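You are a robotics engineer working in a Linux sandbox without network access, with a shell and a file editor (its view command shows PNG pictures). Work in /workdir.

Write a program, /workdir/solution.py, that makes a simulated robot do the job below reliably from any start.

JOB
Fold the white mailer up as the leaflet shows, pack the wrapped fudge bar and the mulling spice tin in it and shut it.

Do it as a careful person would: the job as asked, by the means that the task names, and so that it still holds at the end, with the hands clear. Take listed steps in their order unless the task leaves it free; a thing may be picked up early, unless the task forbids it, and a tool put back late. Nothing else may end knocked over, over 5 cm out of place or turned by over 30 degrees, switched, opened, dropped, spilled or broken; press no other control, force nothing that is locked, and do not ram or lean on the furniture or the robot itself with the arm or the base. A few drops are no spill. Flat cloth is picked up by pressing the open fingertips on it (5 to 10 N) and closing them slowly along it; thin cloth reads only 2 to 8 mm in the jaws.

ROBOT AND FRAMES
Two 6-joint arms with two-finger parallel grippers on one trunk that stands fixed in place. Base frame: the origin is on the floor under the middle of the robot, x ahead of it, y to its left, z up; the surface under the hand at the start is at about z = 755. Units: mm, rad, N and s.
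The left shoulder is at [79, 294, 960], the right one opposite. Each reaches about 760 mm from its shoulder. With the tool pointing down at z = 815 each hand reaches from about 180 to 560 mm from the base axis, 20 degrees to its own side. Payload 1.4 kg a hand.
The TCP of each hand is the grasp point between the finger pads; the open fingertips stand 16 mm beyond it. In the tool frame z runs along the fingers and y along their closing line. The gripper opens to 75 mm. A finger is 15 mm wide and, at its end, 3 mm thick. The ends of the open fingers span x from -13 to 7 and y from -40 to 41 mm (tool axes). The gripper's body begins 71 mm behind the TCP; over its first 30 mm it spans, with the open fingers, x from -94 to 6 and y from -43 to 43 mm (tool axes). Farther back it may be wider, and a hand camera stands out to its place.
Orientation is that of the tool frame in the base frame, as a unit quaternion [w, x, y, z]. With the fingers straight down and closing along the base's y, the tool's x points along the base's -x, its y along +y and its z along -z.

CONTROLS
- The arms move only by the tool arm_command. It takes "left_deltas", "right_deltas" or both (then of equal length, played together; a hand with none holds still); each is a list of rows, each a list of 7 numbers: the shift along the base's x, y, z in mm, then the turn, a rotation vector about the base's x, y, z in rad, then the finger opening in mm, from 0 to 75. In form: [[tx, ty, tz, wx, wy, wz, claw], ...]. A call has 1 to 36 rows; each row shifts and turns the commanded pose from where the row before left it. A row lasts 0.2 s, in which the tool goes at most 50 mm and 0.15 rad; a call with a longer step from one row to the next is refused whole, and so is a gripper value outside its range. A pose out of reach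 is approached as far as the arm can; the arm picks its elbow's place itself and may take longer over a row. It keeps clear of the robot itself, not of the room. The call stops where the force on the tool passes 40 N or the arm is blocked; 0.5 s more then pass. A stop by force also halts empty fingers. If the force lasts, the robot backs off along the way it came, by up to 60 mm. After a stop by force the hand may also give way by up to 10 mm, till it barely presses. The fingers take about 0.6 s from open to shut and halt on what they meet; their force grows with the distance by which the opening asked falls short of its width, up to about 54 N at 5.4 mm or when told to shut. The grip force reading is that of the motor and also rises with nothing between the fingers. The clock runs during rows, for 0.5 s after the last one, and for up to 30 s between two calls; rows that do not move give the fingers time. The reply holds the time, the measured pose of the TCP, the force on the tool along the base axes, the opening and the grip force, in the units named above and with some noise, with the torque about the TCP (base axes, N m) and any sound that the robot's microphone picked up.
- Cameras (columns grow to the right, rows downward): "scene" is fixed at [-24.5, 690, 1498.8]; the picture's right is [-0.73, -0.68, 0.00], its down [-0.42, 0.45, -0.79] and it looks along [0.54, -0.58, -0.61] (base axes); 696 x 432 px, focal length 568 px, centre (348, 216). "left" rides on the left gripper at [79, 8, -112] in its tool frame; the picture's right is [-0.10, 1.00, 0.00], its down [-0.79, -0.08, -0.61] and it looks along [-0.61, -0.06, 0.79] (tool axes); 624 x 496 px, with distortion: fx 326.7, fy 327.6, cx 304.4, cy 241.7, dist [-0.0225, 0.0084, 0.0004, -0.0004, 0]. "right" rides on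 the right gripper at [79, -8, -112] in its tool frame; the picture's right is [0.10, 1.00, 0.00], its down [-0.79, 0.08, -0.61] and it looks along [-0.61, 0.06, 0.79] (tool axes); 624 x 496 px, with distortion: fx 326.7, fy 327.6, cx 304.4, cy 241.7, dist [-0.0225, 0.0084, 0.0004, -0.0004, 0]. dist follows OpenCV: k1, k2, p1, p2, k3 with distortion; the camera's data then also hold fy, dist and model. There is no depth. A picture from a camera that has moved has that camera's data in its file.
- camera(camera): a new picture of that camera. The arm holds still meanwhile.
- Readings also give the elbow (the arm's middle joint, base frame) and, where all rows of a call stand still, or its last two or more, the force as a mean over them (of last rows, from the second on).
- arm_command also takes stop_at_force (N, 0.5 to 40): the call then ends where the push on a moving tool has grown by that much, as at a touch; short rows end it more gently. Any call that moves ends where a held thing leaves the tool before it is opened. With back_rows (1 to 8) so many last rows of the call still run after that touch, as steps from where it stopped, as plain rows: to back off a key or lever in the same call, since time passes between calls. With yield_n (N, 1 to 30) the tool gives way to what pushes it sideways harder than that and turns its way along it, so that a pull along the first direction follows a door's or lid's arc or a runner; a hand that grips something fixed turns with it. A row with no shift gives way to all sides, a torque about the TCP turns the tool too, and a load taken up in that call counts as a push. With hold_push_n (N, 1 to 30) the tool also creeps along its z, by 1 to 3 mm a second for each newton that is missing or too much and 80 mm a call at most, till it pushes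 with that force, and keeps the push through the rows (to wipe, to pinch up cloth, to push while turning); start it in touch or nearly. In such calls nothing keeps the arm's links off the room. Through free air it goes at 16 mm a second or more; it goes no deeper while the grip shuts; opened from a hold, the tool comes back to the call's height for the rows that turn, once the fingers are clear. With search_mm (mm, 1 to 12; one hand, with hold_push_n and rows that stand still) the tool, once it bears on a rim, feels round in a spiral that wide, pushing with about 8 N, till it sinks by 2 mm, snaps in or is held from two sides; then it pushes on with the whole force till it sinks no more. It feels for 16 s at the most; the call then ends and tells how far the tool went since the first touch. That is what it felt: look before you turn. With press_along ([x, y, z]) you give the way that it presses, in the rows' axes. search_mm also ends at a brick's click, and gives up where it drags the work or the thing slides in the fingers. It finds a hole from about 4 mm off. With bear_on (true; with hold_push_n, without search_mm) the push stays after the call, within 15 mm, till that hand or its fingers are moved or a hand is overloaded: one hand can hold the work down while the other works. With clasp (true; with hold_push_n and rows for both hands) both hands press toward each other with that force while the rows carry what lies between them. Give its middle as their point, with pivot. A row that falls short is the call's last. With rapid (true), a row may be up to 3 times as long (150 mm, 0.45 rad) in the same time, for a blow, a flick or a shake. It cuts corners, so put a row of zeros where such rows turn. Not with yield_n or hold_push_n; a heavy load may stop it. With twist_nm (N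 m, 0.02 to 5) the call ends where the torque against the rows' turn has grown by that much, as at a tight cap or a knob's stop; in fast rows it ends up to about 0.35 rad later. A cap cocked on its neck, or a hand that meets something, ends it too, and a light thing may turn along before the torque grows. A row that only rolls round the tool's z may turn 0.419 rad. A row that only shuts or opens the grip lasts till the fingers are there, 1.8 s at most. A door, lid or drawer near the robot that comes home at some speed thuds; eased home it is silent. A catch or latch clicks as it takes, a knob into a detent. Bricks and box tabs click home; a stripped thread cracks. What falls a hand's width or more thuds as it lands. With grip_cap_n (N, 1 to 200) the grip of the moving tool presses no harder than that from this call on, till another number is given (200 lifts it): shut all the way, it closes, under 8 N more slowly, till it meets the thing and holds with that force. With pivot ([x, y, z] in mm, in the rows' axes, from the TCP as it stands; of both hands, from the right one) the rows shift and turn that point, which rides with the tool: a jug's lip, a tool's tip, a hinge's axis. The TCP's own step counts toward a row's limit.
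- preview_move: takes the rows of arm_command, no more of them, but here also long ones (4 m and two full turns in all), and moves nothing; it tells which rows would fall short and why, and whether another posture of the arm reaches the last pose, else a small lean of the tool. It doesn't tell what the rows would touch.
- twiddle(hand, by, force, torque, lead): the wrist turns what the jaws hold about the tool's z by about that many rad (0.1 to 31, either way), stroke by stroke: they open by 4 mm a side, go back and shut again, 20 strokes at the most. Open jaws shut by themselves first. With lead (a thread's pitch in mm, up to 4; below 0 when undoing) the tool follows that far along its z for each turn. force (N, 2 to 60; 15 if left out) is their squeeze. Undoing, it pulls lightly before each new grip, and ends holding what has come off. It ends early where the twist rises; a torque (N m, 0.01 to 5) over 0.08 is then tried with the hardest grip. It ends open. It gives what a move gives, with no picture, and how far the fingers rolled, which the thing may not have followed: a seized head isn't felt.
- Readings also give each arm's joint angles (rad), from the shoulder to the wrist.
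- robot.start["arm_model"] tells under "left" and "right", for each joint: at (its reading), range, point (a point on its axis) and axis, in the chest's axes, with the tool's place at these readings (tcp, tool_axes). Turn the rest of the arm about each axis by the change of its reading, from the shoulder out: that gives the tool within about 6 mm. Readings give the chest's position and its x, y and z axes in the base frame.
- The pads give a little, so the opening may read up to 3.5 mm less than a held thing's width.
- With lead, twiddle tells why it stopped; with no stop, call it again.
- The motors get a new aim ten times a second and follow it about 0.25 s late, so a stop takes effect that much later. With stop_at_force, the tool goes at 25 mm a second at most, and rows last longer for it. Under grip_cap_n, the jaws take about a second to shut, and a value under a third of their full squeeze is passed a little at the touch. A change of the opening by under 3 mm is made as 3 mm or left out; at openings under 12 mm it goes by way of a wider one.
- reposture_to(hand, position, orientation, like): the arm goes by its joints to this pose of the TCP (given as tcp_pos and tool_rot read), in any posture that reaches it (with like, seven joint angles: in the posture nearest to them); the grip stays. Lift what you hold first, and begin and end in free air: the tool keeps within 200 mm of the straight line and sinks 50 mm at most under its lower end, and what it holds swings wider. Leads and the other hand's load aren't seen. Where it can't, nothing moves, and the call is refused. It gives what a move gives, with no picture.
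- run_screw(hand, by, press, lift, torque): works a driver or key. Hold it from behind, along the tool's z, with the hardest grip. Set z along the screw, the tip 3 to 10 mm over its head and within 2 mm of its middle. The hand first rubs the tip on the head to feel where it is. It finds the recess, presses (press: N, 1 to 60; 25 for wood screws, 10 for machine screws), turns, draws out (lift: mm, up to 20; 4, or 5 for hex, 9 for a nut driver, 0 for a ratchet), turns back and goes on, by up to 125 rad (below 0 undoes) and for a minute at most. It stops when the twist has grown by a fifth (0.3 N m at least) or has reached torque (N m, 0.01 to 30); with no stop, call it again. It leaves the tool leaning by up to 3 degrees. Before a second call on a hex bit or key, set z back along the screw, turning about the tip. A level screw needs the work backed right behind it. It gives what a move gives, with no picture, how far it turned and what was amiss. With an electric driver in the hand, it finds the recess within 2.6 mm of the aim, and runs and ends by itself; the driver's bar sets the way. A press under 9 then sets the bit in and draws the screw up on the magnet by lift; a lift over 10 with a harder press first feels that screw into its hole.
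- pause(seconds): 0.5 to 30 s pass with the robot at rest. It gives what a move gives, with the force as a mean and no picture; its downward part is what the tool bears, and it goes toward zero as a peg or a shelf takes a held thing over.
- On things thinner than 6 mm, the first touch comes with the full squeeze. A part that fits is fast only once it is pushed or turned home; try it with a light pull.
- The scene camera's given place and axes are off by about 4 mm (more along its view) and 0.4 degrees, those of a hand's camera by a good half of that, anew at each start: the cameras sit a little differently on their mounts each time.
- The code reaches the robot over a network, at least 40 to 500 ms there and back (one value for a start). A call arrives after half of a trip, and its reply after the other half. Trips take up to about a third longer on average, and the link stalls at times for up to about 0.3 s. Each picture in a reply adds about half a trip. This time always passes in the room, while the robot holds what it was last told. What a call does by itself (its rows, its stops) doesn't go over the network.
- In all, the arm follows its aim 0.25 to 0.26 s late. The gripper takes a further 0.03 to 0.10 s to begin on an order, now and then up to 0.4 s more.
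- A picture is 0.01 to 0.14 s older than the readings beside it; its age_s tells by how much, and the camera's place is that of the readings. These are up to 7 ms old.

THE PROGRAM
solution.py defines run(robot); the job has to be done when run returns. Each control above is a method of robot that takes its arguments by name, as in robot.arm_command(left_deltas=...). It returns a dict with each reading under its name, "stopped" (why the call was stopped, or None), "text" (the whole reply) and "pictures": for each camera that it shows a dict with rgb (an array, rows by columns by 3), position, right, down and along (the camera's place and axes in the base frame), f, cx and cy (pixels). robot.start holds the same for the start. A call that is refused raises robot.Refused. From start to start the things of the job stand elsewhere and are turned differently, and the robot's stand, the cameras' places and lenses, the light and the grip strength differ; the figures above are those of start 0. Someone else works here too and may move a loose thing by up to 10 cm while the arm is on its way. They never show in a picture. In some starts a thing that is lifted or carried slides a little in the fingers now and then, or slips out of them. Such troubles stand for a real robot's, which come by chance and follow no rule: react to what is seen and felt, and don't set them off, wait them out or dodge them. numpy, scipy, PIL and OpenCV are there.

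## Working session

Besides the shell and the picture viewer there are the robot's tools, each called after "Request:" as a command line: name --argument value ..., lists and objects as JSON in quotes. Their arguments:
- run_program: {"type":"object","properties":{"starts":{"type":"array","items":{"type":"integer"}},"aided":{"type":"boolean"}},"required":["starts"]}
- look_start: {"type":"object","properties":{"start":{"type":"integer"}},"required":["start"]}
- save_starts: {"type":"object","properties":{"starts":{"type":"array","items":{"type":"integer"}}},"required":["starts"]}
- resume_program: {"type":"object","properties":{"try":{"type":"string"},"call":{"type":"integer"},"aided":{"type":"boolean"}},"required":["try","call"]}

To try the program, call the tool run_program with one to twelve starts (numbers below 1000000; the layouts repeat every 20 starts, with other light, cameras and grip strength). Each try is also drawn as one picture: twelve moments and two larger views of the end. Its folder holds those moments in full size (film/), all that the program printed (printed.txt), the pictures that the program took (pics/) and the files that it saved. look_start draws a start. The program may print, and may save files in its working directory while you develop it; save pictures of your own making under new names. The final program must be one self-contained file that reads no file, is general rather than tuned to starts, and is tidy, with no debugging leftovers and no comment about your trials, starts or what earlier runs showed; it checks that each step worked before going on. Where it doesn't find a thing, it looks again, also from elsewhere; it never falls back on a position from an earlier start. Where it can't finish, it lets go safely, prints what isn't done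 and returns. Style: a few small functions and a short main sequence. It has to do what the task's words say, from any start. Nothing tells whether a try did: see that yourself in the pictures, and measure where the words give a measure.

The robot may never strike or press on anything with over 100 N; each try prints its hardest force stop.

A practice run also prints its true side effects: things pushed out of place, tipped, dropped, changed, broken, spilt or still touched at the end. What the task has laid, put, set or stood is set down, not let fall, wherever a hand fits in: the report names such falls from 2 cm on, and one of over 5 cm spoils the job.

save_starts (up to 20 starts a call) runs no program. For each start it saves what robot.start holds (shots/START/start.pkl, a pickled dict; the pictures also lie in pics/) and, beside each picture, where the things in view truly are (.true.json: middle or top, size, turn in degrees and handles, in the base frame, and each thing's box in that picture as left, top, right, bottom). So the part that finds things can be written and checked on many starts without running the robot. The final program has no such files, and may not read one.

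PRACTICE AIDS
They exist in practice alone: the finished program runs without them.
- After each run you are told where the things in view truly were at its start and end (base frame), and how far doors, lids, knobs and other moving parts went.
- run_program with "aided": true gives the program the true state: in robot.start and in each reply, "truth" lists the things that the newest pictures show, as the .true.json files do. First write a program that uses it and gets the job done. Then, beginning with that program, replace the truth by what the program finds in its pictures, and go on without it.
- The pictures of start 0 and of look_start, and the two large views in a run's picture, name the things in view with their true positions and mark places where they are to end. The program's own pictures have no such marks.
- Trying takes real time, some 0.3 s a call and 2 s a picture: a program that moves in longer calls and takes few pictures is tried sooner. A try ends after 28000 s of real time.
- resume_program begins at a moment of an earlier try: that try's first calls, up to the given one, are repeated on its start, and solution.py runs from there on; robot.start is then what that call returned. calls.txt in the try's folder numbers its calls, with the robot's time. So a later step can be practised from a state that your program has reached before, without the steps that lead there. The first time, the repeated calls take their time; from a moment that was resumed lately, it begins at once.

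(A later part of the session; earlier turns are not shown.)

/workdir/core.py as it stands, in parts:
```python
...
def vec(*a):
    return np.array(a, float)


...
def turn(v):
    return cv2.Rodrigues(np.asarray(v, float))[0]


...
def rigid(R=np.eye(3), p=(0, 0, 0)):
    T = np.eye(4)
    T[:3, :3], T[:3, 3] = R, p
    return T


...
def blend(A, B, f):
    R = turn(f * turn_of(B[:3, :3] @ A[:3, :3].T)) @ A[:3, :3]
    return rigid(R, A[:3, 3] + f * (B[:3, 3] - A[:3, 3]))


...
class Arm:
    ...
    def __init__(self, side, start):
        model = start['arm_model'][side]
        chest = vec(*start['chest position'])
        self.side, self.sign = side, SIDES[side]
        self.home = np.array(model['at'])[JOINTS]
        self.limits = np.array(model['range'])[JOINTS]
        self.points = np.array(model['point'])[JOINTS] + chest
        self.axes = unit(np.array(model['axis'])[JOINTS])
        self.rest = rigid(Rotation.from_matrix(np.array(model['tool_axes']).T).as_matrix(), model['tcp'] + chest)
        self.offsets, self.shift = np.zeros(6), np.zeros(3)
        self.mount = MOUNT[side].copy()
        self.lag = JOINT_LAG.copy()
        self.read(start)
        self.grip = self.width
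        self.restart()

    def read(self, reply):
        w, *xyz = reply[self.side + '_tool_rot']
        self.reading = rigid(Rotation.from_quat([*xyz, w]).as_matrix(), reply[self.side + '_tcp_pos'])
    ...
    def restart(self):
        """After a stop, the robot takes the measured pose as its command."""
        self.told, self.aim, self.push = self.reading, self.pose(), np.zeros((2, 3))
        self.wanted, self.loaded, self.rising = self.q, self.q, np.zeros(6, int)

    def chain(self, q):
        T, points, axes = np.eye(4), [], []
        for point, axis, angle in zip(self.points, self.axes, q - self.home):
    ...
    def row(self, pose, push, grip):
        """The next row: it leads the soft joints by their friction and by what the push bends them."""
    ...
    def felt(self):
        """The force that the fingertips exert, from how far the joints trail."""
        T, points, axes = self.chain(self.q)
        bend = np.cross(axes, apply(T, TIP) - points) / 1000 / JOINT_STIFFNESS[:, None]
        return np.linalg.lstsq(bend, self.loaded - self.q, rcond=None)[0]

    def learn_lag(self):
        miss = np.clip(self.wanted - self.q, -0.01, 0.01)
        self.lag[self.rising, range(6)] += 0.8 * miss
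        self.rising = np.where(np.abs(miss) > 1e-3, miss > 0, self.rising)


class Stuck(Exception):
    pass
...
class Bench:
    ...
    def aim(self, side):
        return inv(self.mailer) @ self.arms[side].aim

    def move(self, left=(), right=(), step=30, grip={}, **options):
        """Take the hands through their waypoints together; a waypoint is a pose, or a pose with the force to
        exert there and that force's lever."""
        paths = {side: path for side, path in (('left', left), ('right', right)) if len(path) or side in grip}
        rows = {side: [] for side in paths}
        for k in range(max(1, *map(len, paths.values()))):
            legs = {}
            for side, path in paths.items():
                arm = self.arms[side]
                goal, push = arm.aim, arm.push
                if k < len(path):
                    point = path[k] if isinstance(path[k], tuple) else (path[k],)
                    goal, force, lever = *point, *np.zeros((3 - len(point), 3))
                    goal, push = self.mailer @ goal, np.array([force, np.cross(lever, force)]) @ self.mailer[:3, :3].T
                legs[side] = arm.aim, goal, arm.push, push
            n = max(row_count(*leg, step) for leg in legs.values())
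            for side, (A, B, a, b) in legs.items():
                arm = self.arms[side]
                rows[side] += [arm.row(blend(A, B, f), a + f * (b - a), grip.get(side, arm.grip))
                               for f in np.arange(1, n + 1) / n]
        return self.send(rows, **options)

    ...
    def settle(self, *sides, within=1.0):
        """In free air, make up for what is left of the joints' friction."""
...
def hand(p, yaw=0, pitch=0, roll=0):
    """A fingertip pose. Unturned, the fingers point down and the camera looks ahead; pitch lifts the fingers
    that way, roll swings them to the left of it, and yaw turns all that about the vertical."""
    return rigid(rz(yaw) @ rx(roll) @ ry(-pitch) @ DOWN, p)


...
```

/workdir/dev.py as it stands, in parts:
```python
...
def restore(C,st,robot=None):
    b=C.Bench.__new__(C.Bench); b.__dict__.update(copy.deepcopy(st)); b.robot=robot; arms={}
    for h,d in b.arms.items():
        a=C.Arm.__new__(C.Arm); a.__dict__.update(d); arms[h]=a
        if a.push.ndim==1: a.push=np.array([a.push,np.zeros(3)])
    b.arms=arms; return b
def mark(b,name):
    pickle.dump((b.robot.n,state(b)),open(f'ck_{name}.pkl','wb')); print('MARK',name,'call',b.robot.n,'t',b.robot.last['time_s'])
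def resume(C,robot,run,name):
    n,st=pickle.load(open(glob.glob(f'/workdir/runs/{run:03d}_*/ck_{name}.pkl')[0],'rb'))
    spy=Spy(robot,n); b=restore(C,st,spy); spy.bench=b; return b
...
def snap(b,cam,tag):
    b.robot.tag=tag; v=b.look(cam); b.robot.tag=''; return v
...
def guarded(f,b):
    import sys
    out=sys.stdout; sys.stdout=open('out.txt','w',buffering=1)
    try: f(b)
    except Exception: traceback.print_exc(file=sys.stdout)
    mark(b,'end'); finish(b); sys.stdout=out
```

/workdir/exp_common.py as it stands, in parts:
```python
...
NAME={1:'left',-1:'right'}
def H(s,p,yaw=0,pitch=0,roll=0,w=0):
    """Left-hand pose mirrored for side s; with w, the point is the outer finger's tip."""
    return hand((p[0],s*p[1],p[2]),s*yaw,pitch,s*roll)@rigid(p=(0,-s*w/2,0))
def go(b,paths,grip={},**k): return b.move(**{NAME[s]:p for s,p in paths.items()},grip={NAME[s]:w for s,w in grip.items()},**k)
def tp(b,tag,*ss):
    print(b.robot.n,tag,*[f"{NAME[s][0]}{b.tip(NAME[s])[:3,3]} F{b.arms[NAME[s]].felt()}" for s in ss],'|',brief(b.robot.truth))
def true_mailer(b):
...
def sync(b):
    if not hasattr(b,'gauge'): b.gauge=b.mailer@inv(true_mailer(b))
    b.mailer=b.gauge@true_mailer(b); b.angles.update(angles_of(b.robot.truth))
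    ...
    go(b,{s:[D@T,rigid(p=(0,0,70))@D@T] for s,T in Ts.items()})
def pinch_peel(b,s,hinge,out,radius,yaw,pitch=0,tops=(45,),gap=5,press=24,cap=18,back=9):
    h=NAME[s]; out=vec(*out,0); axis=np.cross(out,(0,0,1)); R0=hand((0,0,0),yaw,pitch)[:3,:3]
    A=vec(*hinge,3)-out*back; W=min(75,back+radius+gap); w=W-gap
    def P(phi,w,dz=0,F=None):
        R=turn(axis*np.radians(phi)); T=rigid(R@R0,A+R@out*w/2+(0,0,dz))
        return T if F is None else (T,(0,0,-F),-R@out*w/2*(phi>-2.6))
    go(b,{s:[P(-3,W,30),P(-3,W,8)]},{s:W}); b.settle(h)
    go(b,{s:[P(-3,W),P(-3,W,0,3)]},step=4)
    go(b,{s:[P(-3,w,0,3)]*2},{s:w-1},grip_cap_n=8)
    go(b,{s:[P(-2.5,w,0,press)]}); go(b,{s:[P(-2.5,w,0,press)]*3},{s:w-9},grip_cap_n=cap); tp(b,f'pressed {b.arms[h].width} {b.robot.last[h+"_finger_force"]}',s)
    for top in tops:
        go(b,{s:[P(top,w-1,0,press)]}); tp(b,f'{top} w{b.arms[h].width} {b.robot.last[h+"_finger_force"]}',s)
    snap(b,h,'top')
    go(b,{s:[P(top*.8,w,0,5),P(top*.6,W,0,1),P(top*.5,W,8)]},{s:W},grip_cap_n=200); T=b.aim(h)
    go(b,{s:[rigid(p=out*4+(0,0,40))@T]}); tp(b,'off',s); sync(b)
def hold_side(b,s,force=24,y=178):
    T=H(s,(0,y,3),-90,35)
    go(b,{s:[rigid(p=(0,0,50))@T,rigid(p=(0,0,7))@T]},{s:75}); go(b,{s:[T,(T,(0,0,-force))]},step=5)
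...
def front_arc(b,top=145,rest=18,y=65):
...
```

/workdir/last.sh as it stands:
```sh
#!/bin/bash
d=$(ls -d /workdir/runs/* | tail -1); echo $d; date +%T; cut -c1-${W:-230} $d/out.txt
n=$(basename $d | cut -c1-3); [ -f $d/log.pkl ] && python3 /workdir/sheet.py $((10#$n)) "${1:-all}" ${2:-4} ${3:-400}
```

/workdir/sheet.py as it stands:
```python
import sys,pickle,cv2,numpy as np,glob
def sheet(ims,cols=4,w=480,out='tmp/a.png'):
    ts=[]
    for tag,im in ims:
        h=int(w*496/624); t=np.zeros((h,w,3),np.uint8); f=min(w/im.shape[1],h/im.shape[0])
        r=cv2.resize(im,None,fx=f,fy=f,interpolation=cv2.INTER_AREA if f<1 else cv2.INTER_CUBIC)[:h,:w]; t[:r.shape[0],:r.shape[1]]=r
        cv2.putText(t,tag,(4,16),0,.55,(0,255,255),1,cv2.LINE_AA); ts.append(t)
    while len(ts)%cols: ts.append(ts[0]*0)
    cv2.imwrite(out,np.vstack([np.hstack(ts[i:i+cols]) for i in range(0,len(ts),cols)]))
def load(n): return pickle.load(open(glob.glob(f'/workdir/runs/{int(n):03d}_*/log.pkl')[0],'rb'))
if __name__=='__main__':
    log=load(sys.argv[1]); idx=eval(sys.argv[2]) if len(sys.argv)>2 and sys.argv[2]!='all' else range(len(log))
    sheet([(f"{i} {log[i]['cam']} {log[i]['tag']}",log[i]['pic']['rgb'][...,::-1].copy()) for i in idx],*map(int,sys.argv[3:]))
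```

Request:
resume_program --try "027_start1" --call 50 --aided true

```text
start 1: the program ran to its end; ended at 159 s after 45 calls; force stops 2, the hardest at 40 N; side effects: gift box is still touched; picture: runs/029_start1/film.png
truly, at the start (base frame, mm): white mailer middle [325.0, 80.0, 756.0], turned -90.0 degrees; wrapped fudge bar middle [493.0, 380.0, 764.0], turned 13.0 degrees; white mailer inside top [329.0, 80.0, 758.0], turned -90.0 degrees; mulling spice tin middle [490.0, -304.0, 764.0], turned -168.0 degrees; white mailer left inner wall middle [325.0, 266.0, 756.0], turned to 0.0 degrees (shut 90.0, open 0.0); white mailer left wall top middle [325.0, 233.0, 756.0], turned to 0.0 degrees (shut 90.0, open 0.0); white mailer right inner wall middle [325.0, -106.0, 756.0], turned to 0.0 degrees (shut 90.0, open 0.0); white mailer left front ear middle [242.0, 189.0, 756.0], turned to -0.0 degrees (shut 90.0, open 0.0); white mailer left outer wall middle [325.0, 199.0, 756.0], turned to -0.0 degrees (shut 90.0, open 0.0); white mailer right wall top middle [325.0, -73.0, 756.0], turned to 0.0 degrees (shut 90.0, open 0.0); white mailer left back ear middle [408.0, 189.0, 756.0], turned to 0.0 degrees (shut 90.0, open 0.0); white mailer right outer wall middle [325.0, -39.0, 756.0], turned to -0.0 degrees (shut 90.0, open 0.0)
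truly, at the end (base frame, mm): white mailer middle [367.0, 32.0, 757.0], turned -89.0 degrees; wrapped fudge bar middle [493.0, 380.0, 764.0], turned 13.0 degrees; white mailer inside top [371.0, 32.0, 758.0], turned -89.0 degrees; mulling spice tin middle [490.0, -304.0, 764.0], turned -168.0 degrees; white mailer right outer wall middle [369.0, -87.0, 757.0], turned to 0.1 degrees (shut 90.0, open 0.0); white mailer right back ear middle [448.0, -75.0, 772.0], turned to 0.1 degrees (shut 90.0, open 0.0); white mailer right wall top middle [370.0, -121.0, 757.0], turned to 0.3 degrees (shut 90.0, open 0.0); white mailer back wall middle [447.0, 33.0, 773.0], turned to 33.0 degrees (shut 90.0, open 0.0); white mailer right inner wall middle [371.0, -154.0, 757.0], turned to 0.3 degrees (shut 90.0, open 0.0); white mailer left front ear middle [282.0, 139.0, 757.0], turned to 0.1 degrees (shut 90.0, open 0.0); white mailer right front ear middle [286.0, -79.0, 757.0], turned to 0.4 degrees (shut 90.0, open 0.0); white mailer right lid wing middle [519.0, -65.0, 818.0], turned to 0.1 degrees (shut 90.0, open 0.0); white mailer front wall middle [283.0, 30.0, 757.0], turned to -0.1 degrees (shut 90.0, open 0.0); white mailer left outer wall middle [365.0, 151.0, 757.0], turned to 0.3 degrees (shut 90.0, open 0.0); white mailer lid middle [516.0, 35.0, 818.0], turned to -0.5 degrees (shut 90.0, open 0.0); white mailer left wall top middle [364.0, 185.0, 757.0], turned to 0.3 degrees (shut 90.0, open 0.0)
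truly, parts that move: white mailer left inner wall turns from 90 (shut) to 0 (open) degrees: 0 at the start, 0 to 0 on the way, -0 at the end; white mailer left wall top turns from 90 (shut) to 0 (open) degrees: 0 at the start, 0 to 0.4 on the way, 0.3 at the end; white mailer right inner wall turns from 90 (shut) to 0 (open) degrees: 0 at the start, 0 to 0.4 on the way, 0.3 at the end; white mailer left front ear turns from 90 (shut) to 0 (open) degrees: -0 at the start, -0 to 0.1 on the way, 0.1 at the end; white mailer left outer wall turns from 90 (shut) to 0 (open) degrees: -0 at the start, -0 to 0.4 on the way, 0.3 at the end; white mailer right wall top turns from 90 (shut) to 0 (open) degrees: 0 at the start, -0.3 to 0.3 on the way, 0.3 at the end; white mailer left back ear turns from 90 (shut) to 0 (open) degrees: 0 at the start, 0 to 0.2 on the way, 0.2 at the end; white mailer right outer wall turns from 90 (shut) to 0 (open) degrees: -0 at the start, -0.1 to 0.1 on the way, 0.1 at the end
```

```bash
cd /workdir && ./last.sh all 4 400
```

```text
/workdir/runs/029_start1
20:10:14
58 in l[167.8  82.6   5.4] F[-0.3 -0.9 -0.1] | M315,33,0 y1 t0 LW=51
59 up l[61.1 77.3 96.4] F[-3.1 -2.2 -0.4] | M315,33,0 y1 t0 back=86 LW=27 lid=4
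60 down l[149.5 174.3  57.5] F[-0.3  0.2 -0. ] | M315,33,0 y1 t0 back=37 LW=26 lid=1
64 dragged l[ 46.2 132.3   6.6] F[ 1.4  0.7 -4.3] r[  57.7 -134.1    4.8] F[ 0.2 -0.7 -3.1] | M366,32,0 y1 t0 back=33
66 dragged | M366,32,1 y1 t0 LW=25
MARK dragged call 66 t 112.8
  STOP 76 stopped in row 1 (left hand): the force on the tool passed its limit at 40 N (the readings are from after the stop); the commanded pose is now the measured one
76 pressed 65.6 0.1 l[-83.1  54.3   6.7] F[0. 0. 0.] | M366,32,0 y1 t0 back=33
77 20 w61.8 0.0 l[-82.1  52.3  16.1] F[ -2.8  -0.5 -22.3] | M366,32,1 y1 t0 back=33
78 38 w61.3 0.1 l[-75.9  52.1  24.6] F[ -1.8  -0.4 -21.7] | M366,32,1 y1 t0 back=33
81 off l[-89.7  46.8  58.1] F[1.5 0.7 2.7] | M366,32,0 y1 t0 back=33
MARK peeled call 81 t 133.9
  STOP 85 stopped in row 3 (left hand): the force on the tool passed its limit at 40 N (the readings are from after the stop); the commanded pose is now the measured one
86 front 40 l[-59.8  56.3  32.8] F[-0.9  1.   3. ] | M367,32,1 y1 t0 back=33
87 front 60 l[-45.6  58.4  46.3] F[-0.8  0.9  2.7] | M367,32,1 y1 t0 back=33
88 front 90 l[-10.2  59.   56.8] F[-0.7  0.6  2. ] | M367,32,1 y1 t0 back=33
90 front 110 l[13.4 61.4 53.9] F[-0.6  0.3  1.6] | M367,32,1 y1 t0 back=33
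91 front 130 l[21.  65.9 38.6] F[-0.6  0.4  2. ] | M367,32,1 y1 t0 back=33
92 front 145 l[18.7 70.9 23.7] F[-0.7  0.4  1.8] | M367,32,1 y1 t0 back=33
94 front off l[-65.6  65.3  97.7] F[-0.5  0.2  1.3] | M367,32,1 y1 t0 back=33
MARK end call 95 t 158.9
```

View /workdir/tmp/a.png

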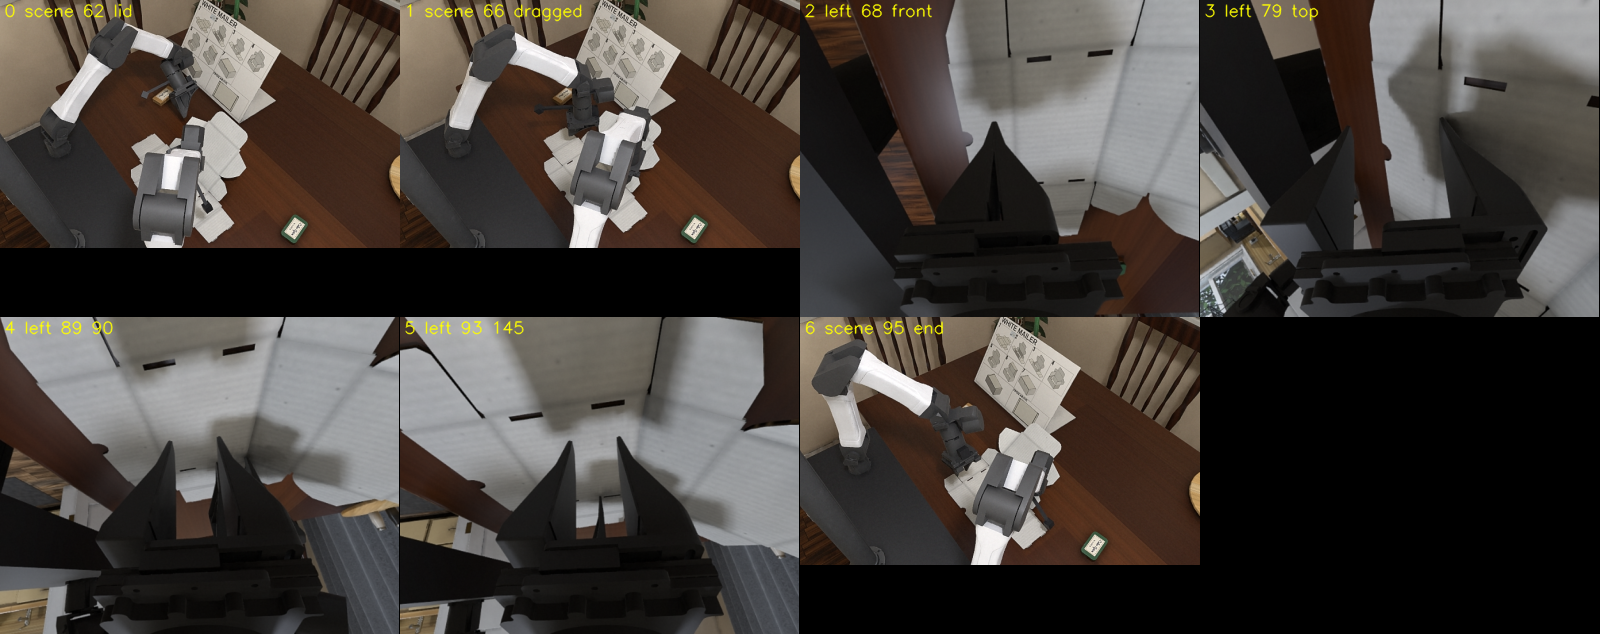

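```bash
cd /workdir && grep -n -E "^ ?(7[3-7]|8[2-6])\b" runs/029_start1/calls.txt | cut -c1-400; head -c 1500 runs/029_start1/printed.txt; python3 - <<'E'
import pickle
s=pickle.load(open('/workdir/shots/1/start.pkl','rb')); print(s.keys()); print(s['text'][:1500])
E
```

```text
73:73 122.0 s arm_command
74:74 123.1 s arm_command
75:75 125.3 s arm_command
76:76 126.2 s arm_command
77:77 128.6 s arm_command
82:82 135.6 s arm_command
83:83 138.0 s arm_command
84:84 140.7 s arm_command
85:85 142.3 s arm_command
86:86 145.3 s arm_command
dict_keys(['stopped', 'text', 'time_s', 'left_tcp_pos', 'left_tool_rot', 'left_wrist_force', 'left_torque', 'left_width', 'left_finger_force', 'left_joint angles', 'left_elbow', 'right_tcp_pos', 'right_tool_rot', 'right_wrist_force', 'right_torque', 'right_width', 'right_finger_force', 'right_joint angles', 'right_elbow', 'chest position', 'chest axes', 'pictures', 'arm_model'])
time_s: 0.0
left_tcp_pos: [234.1, 491.9, 1015.9]
left_tool_rot: [-0.002, 0.0, 1.0, 0.004]
left_wrist_force: [0.0, 0.0, -0.6]
left_torque: [0.02, 0.0, 0.03]
left_width: 75.0
left_finger_force: 0.1
left_joint angles: [-0.717, 0.075, 0.0, 1.606, 1.457, 1.58, -0.717]
left_elbow: [90.1, 326.1, 1223.0]
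right_tcp_pos: [285.7, -428.7, 965.4]
right_tool_rot: [0.0, 0.003, 1.0, -0.007]
right_wrist_force: [0.3, 0.3, 0.2]
right_torque: [-0.01, 0.0, 0.0]
right_width: 75.0
right_finger_force: 0.2
right_joint angles: [-0.438, 0.098, 0.0, 1.782, 1.257, 1.583, -0.435]
right_elbow: [101.0, -319.0, 1223.0]
chest position: [0.1, 0.2, 960.1]
chest axes: [[1.0, 0.0, 0.0], [0.0, 1.0, 0.0], [0.0, 0.0, 1.0]]
```

```bash
cd /workdir && python3 - <<'E'
s=open('core.py').read()
s=s.replace("""        self.restart()

    def read""","""        self.restart()
        self.unsure = False

    def read""")
s=s.replace("""np.zeros(6, int)

    def chain""","""np.zeros(6, int)
        self.unsure = True

    def chain""")
s=s.replace("""    def learn_lag(self):
        miss""","""    def learn_lag(self):
        if self.unsure:
            wanted, self.unsure = self.chain(self.wanted)[0], False
            self.told = rigid(self.reading[:3, :3] @ wanted[:3, :3].T @ self.told[:3, :3],
                              self.told[:3, 3] + (self.reading - wanted)[:3, 3])
            return
        miss""")
open('core.py','w').write(s)
s=open('dev.py').read()
s=s.replace("if a.push.ndim==1:","a.__dict__.setdefault('unsure',False)\n        if a.push.ndim==1:")
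open('dev.py','w').write(s)
s=open('exp_common.py').read()
s=s.replace("""F{b.arms[NAME[s]].felt()}" for""","""F{b.arms[NAME[s]].felt()}/{np.linalg.norm(b.arms[NAME[s]].force):.0f}" for""")
open('exp_common.py','w').write(s)
E
cat > solution.py <<'E'
import sys; sys.path.insert(0,'/workdir')
from exp_common import *
def main(b):
    go(b,{1:[hand((-70,60,90),-90)],-1:[H(-1,(0,220,100),-60,20)]}); snap(b,'left','front')
    pinch_peel(b,1,(-54,50),(-1,0),62,-90,0,(20,38),back=8,cap=9,press=14); mark(b,'peeled')
    go(b,{1:[hand((-105,75,70),-90,25)]})
    T=H(-1,(32,72,3),-90,38); go(b,{-1:[rigid(p=(0,0,50))@T,rigid(p=(0,0,7))@T]},{-1:36}); go(b,{-1:[T,(T,(0,0,-20))]},step=5); sync(b); tp(b,'hold',-1)
    if b.angles['front']>8: front_arc(b,145,b.angles['front']); snap(b,'scene','end')
def run(robot): guarded(main,resume(C,robot,29,'dragged'))
E
```

```text
(no output)
```

Request:
resume_program --try "029_start1" --call 66 --aided true

```text
start 1: the program ran to its end; ended at 140 s after 18 calls; force stops 0; side effects: gift box is still touched; picture: runs/030_start1/film.png
truly, at the start (base frame, mm): white mailer middle [325.0, 80.0, 756.0], turned -90.0 degrees; wrapped fudge bar middle [493.0, 380.0, 764.0], turned 13.0 degrees; white mailer inside top [329.0, 80.0, 758.0], turned -90.0 degrees; mulling spice tin middle [490.0, -304.0, 764.0], turned -168.0 degrees; white mailer left inner wall middle [325.0, 266.0, 756.0], turned to 0.0 degrees (shut 90.0, open 0.0); white mailer left wall top middle [325.0, 233.0, 756.0], turned to 0.0 degrees (shut 90.0, open 0.0); white mailer right inner wall middle [325.0, -106.0, 756.0], turned to 0.0 degrees (shut 90.0, open 0.0); white mailer left front ear middle [242.0, 189.0, 756.0],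 turned to -0.0 degrees (shut 90.0, open 0.0); white mailer left outer wall middle [325.0, 199.0, 756.0], turned to -0.0 degrees (shut 90.0, open 0.0); white mailer right wall top middle [325.0, -73.0, 756.0], turned to 0.0 degrees (shut 90.0, open 0.0); white mailer left back ear middle [408.0, 189.0, 756.0], turned to 0.0 degrees (shut 90.0, open 0.0); white mailer right outer wall middle [325.0, -39.0, 756.0], turned to -0.0 degrees (shut 90.0, open 0.0)
truly, at the end (base frame, mm): white mailer middle [365.0, 32.0, 756.0], turned -89.0 degrees; wrapped fudge bar middle [493.0, 380.0, 764.0], turned 13.0 degrees; white mailer inside top [369.0, 32.0, 758.0], turned -89.0 degrees; mulling spice tin middle [490.0, -304.0, 764.0], turned -168.0 degrees; white mailer right outer wall middle [368.0, -87.0, 757.0], turned to 0.1 degrees (shut 90.0, open 0.0); white mailer right back ear middle [446.0, -75.0, 772.0], turned to 0.1 degrees (shut 90.0, open 0.0); white mailer right wall top middle [368.0, -121.0, 757.0], turned to 0.3 degrees (shut 90.0, open 0.0); white mailer back wall middle [445.0, 33.0, 773.0], turned to 33.0 degrees (shut 90.0, open 0.0); white mailer left front ear middle [280.0, 139.0, 757.0], turned to 0.1 degrees (shut 90.0, open 0.0); white mailer right inner wall middle [369.0, -154.0, 757.0], turned to 0.4 degrees (shut 90.0, open 0.0); white mailer front wall middle [281.0, 30.0, 757.0], turned to 0.0 degrees (shut 90.0, open 0.0); white mailer right front ear middle [284.0, -79.0, 757.0], turned to 0.1 degrees (shut 90.0, open 0.0); white mailer right lid wing middle [517.0, -65.0, 818.0], turned to 0.1 degrees (shut 90.0, open 0.0); white mailer left outer wall middle [363.0, 151.0, 757.0], turned to 0.1 degrees (shut 90.0, open 0.0); white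 mailer lid middle [515.0, 35.0, 818.0], turned to -0.4 degrees (shut 90.0, open 0.0); white mailer left wall top middle [362.0, 184.0, 757.0], turned to 0.4 degrees (shut 90.0, open 0.0)
truly, parts that move: white mailer left inner wall turns from 90 (shut) to 0 (open) degrees: 0 at the start, 0 to 0 on the way, -0 at the end; white mailer left wall top turns from 90 (shut) to 0 (open) degrees: 0 at the start, 0 to 0.4 on the way, 0.4 at the end; white mailer right inner wall turns from 90 (shut) to 0 (open) degrees: 0 at the start, 0 to 0.4 on the way, 0.4 at the end; white mailer left front ear turns from 90 (shut) to 0 (open) degrees: -0 at the start, -0 to 0.1 on the way, 0.1 at the end; white mailer left outer wall turns from 90 (shut) to 0 (open) degrees: -0 at the start, -0 to 0.1 on the way, 0.1 at the end; white mailer right wall top turns from 90 (shut) to 0 (open) degrees: 0 at the start, -0.3 to 0.3 on the way, 0.3 at the end; white mailer left back ear turns from 90 (shut) to 0 (open) degrees: 0 at the start, 0 to 0.2 on the way, 0.2 at the end; white mailer right outer wall turns from 90 (shut) to 0 (open) degrees: -0 at the start, -0.1 to 0.1 on the way, 0.1 at the end
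```

```bash
cd /workdir && ./last.sh all 4 400
```

```text
/workdir/runs/030_start1
20:13:55
76 pressed 62.5 5.6 l[-84.9  49.8   4.4] F[ -1.3  -0.  -16.7]/17 | M365,32,1 y1 t0 back=33
77 20 w61.0 0.0 l[-80.5  50.5  16.9] F[ -1.9  -0.2 -14.7]/15 | M365,32,0 y1 t0 back=33
78 38 w60.6 0.1 l[-74.7  50.7  24.9] F[ -1.6   0.  -13.4]/17 | M365,32,0 y1 t0 back=33
81 off l[-84.9  48.6  62.1] F[0.2 0.2 0.4]/3 | M365,32,0 y1 t0 back=33
MARK peeled call 81 t 133.1
84 hold r[ 26.5 -76.9  -0.5] F[ -0.    0.5 -19.9]/22 | M365,32,0 y1 t0 back=33
MARK end call 84 t 139.9
```

View /workdir/tmp/a.png

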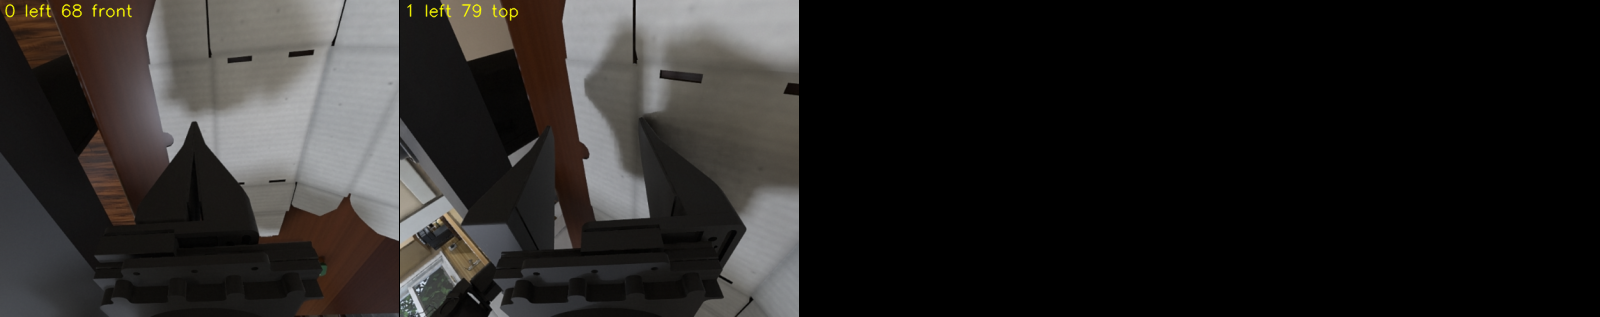

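```bash
cd /workdir && python3 - <<'E'
s=open('core.py').read()
s=s.replace("""                rows[side] += [arm.row(blend(A, B, f), a + f * (b - a), grip.get(side, arm.grip))
                               for f in np.arange(1, n + 1) / n]""","""                width = np.take(grip.get(side, arm.grip), k, mode='clip')
                rows[side] += [arm.row(blend(A, B, f), a + f * (b - a), width) for f in np.arange(1, n + 1) / n]""")
open('core.py','w').write(s)
s=open('exp_common.py').read()
i=s.index('def pinch_peel'); j=s.index('def hold_side')
s=s[:i]+'''def pinch_peel(b,s,hinge,out,radius,yaw,pitch=0,top=38,press=16,split=False):
    h=NAME[s]; out=vec(*out,0); axis=np.cross(out,(0,0,1)); R0=hand((0,0,0),yaw,pitch)[:3,:3]
    W=min(75,radius+16); A=vec(*hinge,3)+out*(radius+4.5-W); w=radius+6
    def P(phi,w,dz=0,F=0,lever=1):
        R=turn(axis*np.radians(phi)); return rigid(R@R0,A+R@out*w/2+(0,0,dz)),(0,0,-F),-R@out*w/2*lever
    go(b,{s:[P(-3,W,30),P(-3,W,8)]},{s:W},grip_cap_n=200); b.settle(h)
    go(b,{s:[P(-3,W),P(-3,W,0,3,0)]},step=4)
    A=A+out*(W-4.5-w)/2
    go(b,{s:[P(-3,w,0,3,0)]*2},{s:w}); tp(b,f'closed {b.arms[h].width} {b.robot.last[h+"_finger_force"]}',s)
    go(b,{s:[P(-3,w,0,press,.6)]*3+[P(-3,w-1,0,press,.6)]*3},{s:[w]*3+[w-3.2]*3}); tp(b,f'pressed {b.arms[h].width} {b.robot.last[h+"_finger_force"]}',s)
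    legs=[(4,3.2),(11,3.2),(18,6.4),(25,6.4),(32,9.6),(top,9.6)]
    for part in([[l] for l in legs] if split else [legs]):
        go(b,{s:[P(a,w-1-d/2,0,press) for a,d in part]},{s:[w-d for a,d in part]}); tp(b,f'{part[-1]} w{b.arms[h].width} {b.robot.last[h+"_finger_force"]}',s)
    snap(b,h,'top')
    go(b,{s:[P(top*.8,w-6,0,5),P(top*.6,W,0,1),P(top*.5,W,8)]},{s:W}); T=b.aim(h)
    go(b,{s:[rigid(p=out*4+(0,0,40))@T]}); tp(b,'off',s); sync(b)
'''+s[j:]
open('exp_common.py','w').write(s)
E
sed -i 's/pinch_peel(b,1,(-54,50),(-1,0),62,-90,0,(20,38),back=8,cap=9,press=14)/pinch_peel(b,1,(-54,50),(-1,0),62,-90,-5,split=True)/' solution.py
```

```text
(no output)
```

Request:
resume_program --try "029_start1" --call 66 --aided true

```text
start 1: the program ran to its end; ended at 141 s after 18 calls; force stops 0; side effects: gift box is still touched; gift box back is still touched; picture: runs/031_start1/film.png
truly, at the start (base frame, mm): white mailer middle [325.0, 80.0, 756.0], turned -90.0 degrees; wrapped fudge bar middle [493.0, 380.0, 764.0], turned 13.0 degrees; white mailer inside top [329.0, 80.0, 758.0], turned -90.0 degrees; mulling spice tin middle [490.0, -304.0, 764.0], turned -168.0 degrees; white mailer left inner wall middle [325.0, 266.0, 756.0], turned to 0.0 degrees (shut 90.0, open 0.0); white mailer left wall top middle [325.0, 233.0, 756.0], turned to 0.0 degrees (shut 90.0, open 0.0); white mailer right inner wall middle [325.0, -106.0, 756.0], turned to 0.0 degrees (shut 90.0, open 0.0); white mailer left front ear middle [242.0, 189.0, 756.0], turned to -0.0 degrees (shut 90.0, open 0.0); white mailer left outer wall middle [325.0, 199.0, 756.0], turned to -0.0 degrees (shut 90.0, open 0.0); white mailer right wall top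 middle [325.0, -73.0, 756.0], turned to 0.0 degrees (shut 90.0, open 0.0); white mailer left back ear middle [408.0, 189.0, 756.0], turned to 0.0 degrees (shut 90.0, open 0.0); white mailer right outer wall middle [325.0, -39.0, 756.0], turned to -0.0 degrees (shut 90.0, open 0.0)
truly, at the end (base frame, mm): white mailer middle [365.0, 32.0, 756.0], turned -89.0 degrees; wrapped fudge bar middle [493.0, 380.0, 764.0], turned 13.0 degrees; white mailer inside top [369.0, 32.0, 758.0], turned -89.0 degrees; mulling spice tin middle [490.0, -304.0, 764.0], turned -168.0 degrees; white mailer right back ear middle [446.0, -75.0, 772.0], turned to 0.1 degrees (shut 90.0, open 0.0); white mailer right outer wall middle [368.0, -87.0, 757.0], turned to 0.1 degrees (shut 90.0, open 0.0); white mailer right wall top middle [369.0, -121.0, 757.0], turned to 0.3 degrees (shut 90.0, open 0.0); white mailer back wall middle [445.0, 33.0, 773.0], turned to 33.0 degrees (shut 90.0, open 0.0); white mailer left front ear middle [280.0, 139.0, 757.0], turned to 0.1 degrees (shut 90.0, open 0.0); white mailer right inner wall middle [369.0, -154.0, 757.0], turned to 0.4 degrees (shut 90.0, open 0.0); white mailer front wall middle [281.0, 30.0, 757.0], turned to 0.2 degrees (shut 90.0, open 0.0); white mailer right front ear middle [285.0, -79.0, 757.0], turned to 0.1 degrees (shut 90.0, open 0.0); white mailer right lid wing middle [517.0, -65.0, 818.0], turned to 0.1 degrees (shut 90.0, open 0.0); white mailer left outer wall middle [363.0, 151.0, 757.0], turned to 0.0 degrees (shut 90.0, open 0.0); white mailer lid middle [515.0, 35.0, 818.0], turned to -0.4 degrees (shut 90.0, open 0.0); white mailer left wall top middle [362.0, 184.0, 757.0], turned to 0.4 degrees (shut 90.0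, open 0.0)
truly, parts that move: white mailer left inner wall turns from 90 (shut) to 0 (open) degrees: 0 at the start, 0 to 0 on the way, -0 at the end; white mailer left wall top turns from 90 (shut) to 0 (open) degrees: 0 at the start, 0 to 0.4 on the way, 0.4 at the end; white mailer right inner wall turns from 90 (shut) to 0 (open) degrees: 0 at the start, 0 to 0.4 on the way, 0.4 at the end; white mailer left front ear turns from 90 (shut) to 0 (open) degrees: -0 at the start, -0 to 0.1 on the way, 0.1 at the end; white mailer left outer wall turns from 90 (shut) to 0 (open) degrees: -0 at the start, -0 to -0 on the way, 0 at the end; white mailer right wall top turns from 90 (shut) to 0 (open) degrees: 0 at the start, 0 to 0.3 on the way, 0.3 at the end; white mailer left back ear turns from 90 (shut) to 0 (open) degrees: 0 at the start, 0 to 0.2 on the way, 0.2 at the end; white mailer right outer wall turns from 90 (shut) to 0 (open) degrees: -0 at the start, -0 to 0.1 on the way, 0.1 at the end
```

```bash
cd /workdir && ./last.sh all 4 400
```

```text
/workdir/runs/031_start1
20:16:36
71 closed 67.8 0.0 l[-85.1  50.7   6.6] F[ 1.6  0.5 -6.8]/8 | M366,32,0 y1 t0 back=33
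72 pressed 65.0 1.2 l[-86.   50.3   4.9] F[ -0.    0.4 -19. ]/20 | M366,32,0 y1 t0 back=33
73 (4, 3.2) w64.6 0.0 l[-85.3  49.9   9.2] F[ -1.2   0.2 -18.8]/17 | M366,32,0 y1 t0 back=33
74 (11, 3.2) w64.4 0.0 l[-84.   50.4  13.2] F[ -1.7   0.2 -18. ]/19 | M366,32,0 y1 t0 back=33
75 (18, 6.4) w60.8 0.0 l[-80.8  50.3  16.4] F[ -1.8   0.  -17.6]/18 | M365,32,0 y1 t0 back=33
76 (25, 6.4) w60.7 0.1 l[-78.9  50.4  19.9] F[ -1.9   0.2 -16.9]/18 | M365,32,0 y1 t0 back=33
77 (32, 9.6) w56.8 0.1 l[-76.   49.7  22.3] F[ -1.7   0.2 -16.5]/18 | M365,31,0 y1 t0 back=33
78 (38, 9.6) w56.7 0.1 l[-73.1  50.5  24.6] F[ -1.7   0.1 -16.3]/18 | M365,31,0 y1 t0 back=33
81 off l[-87.7  47.9  63.3] F[ 0.5  0.3 -0.3]/1 | M365,32,0 y1 t0 back=33
MARK peeled call 81 t 133.5
84 hold r[ 28.6 -76.1   0.3] F[  0.    0.7 -20. ]/21 | M365,32,0 y1 t0 back=33
MARK end call 84 t 140.5
```

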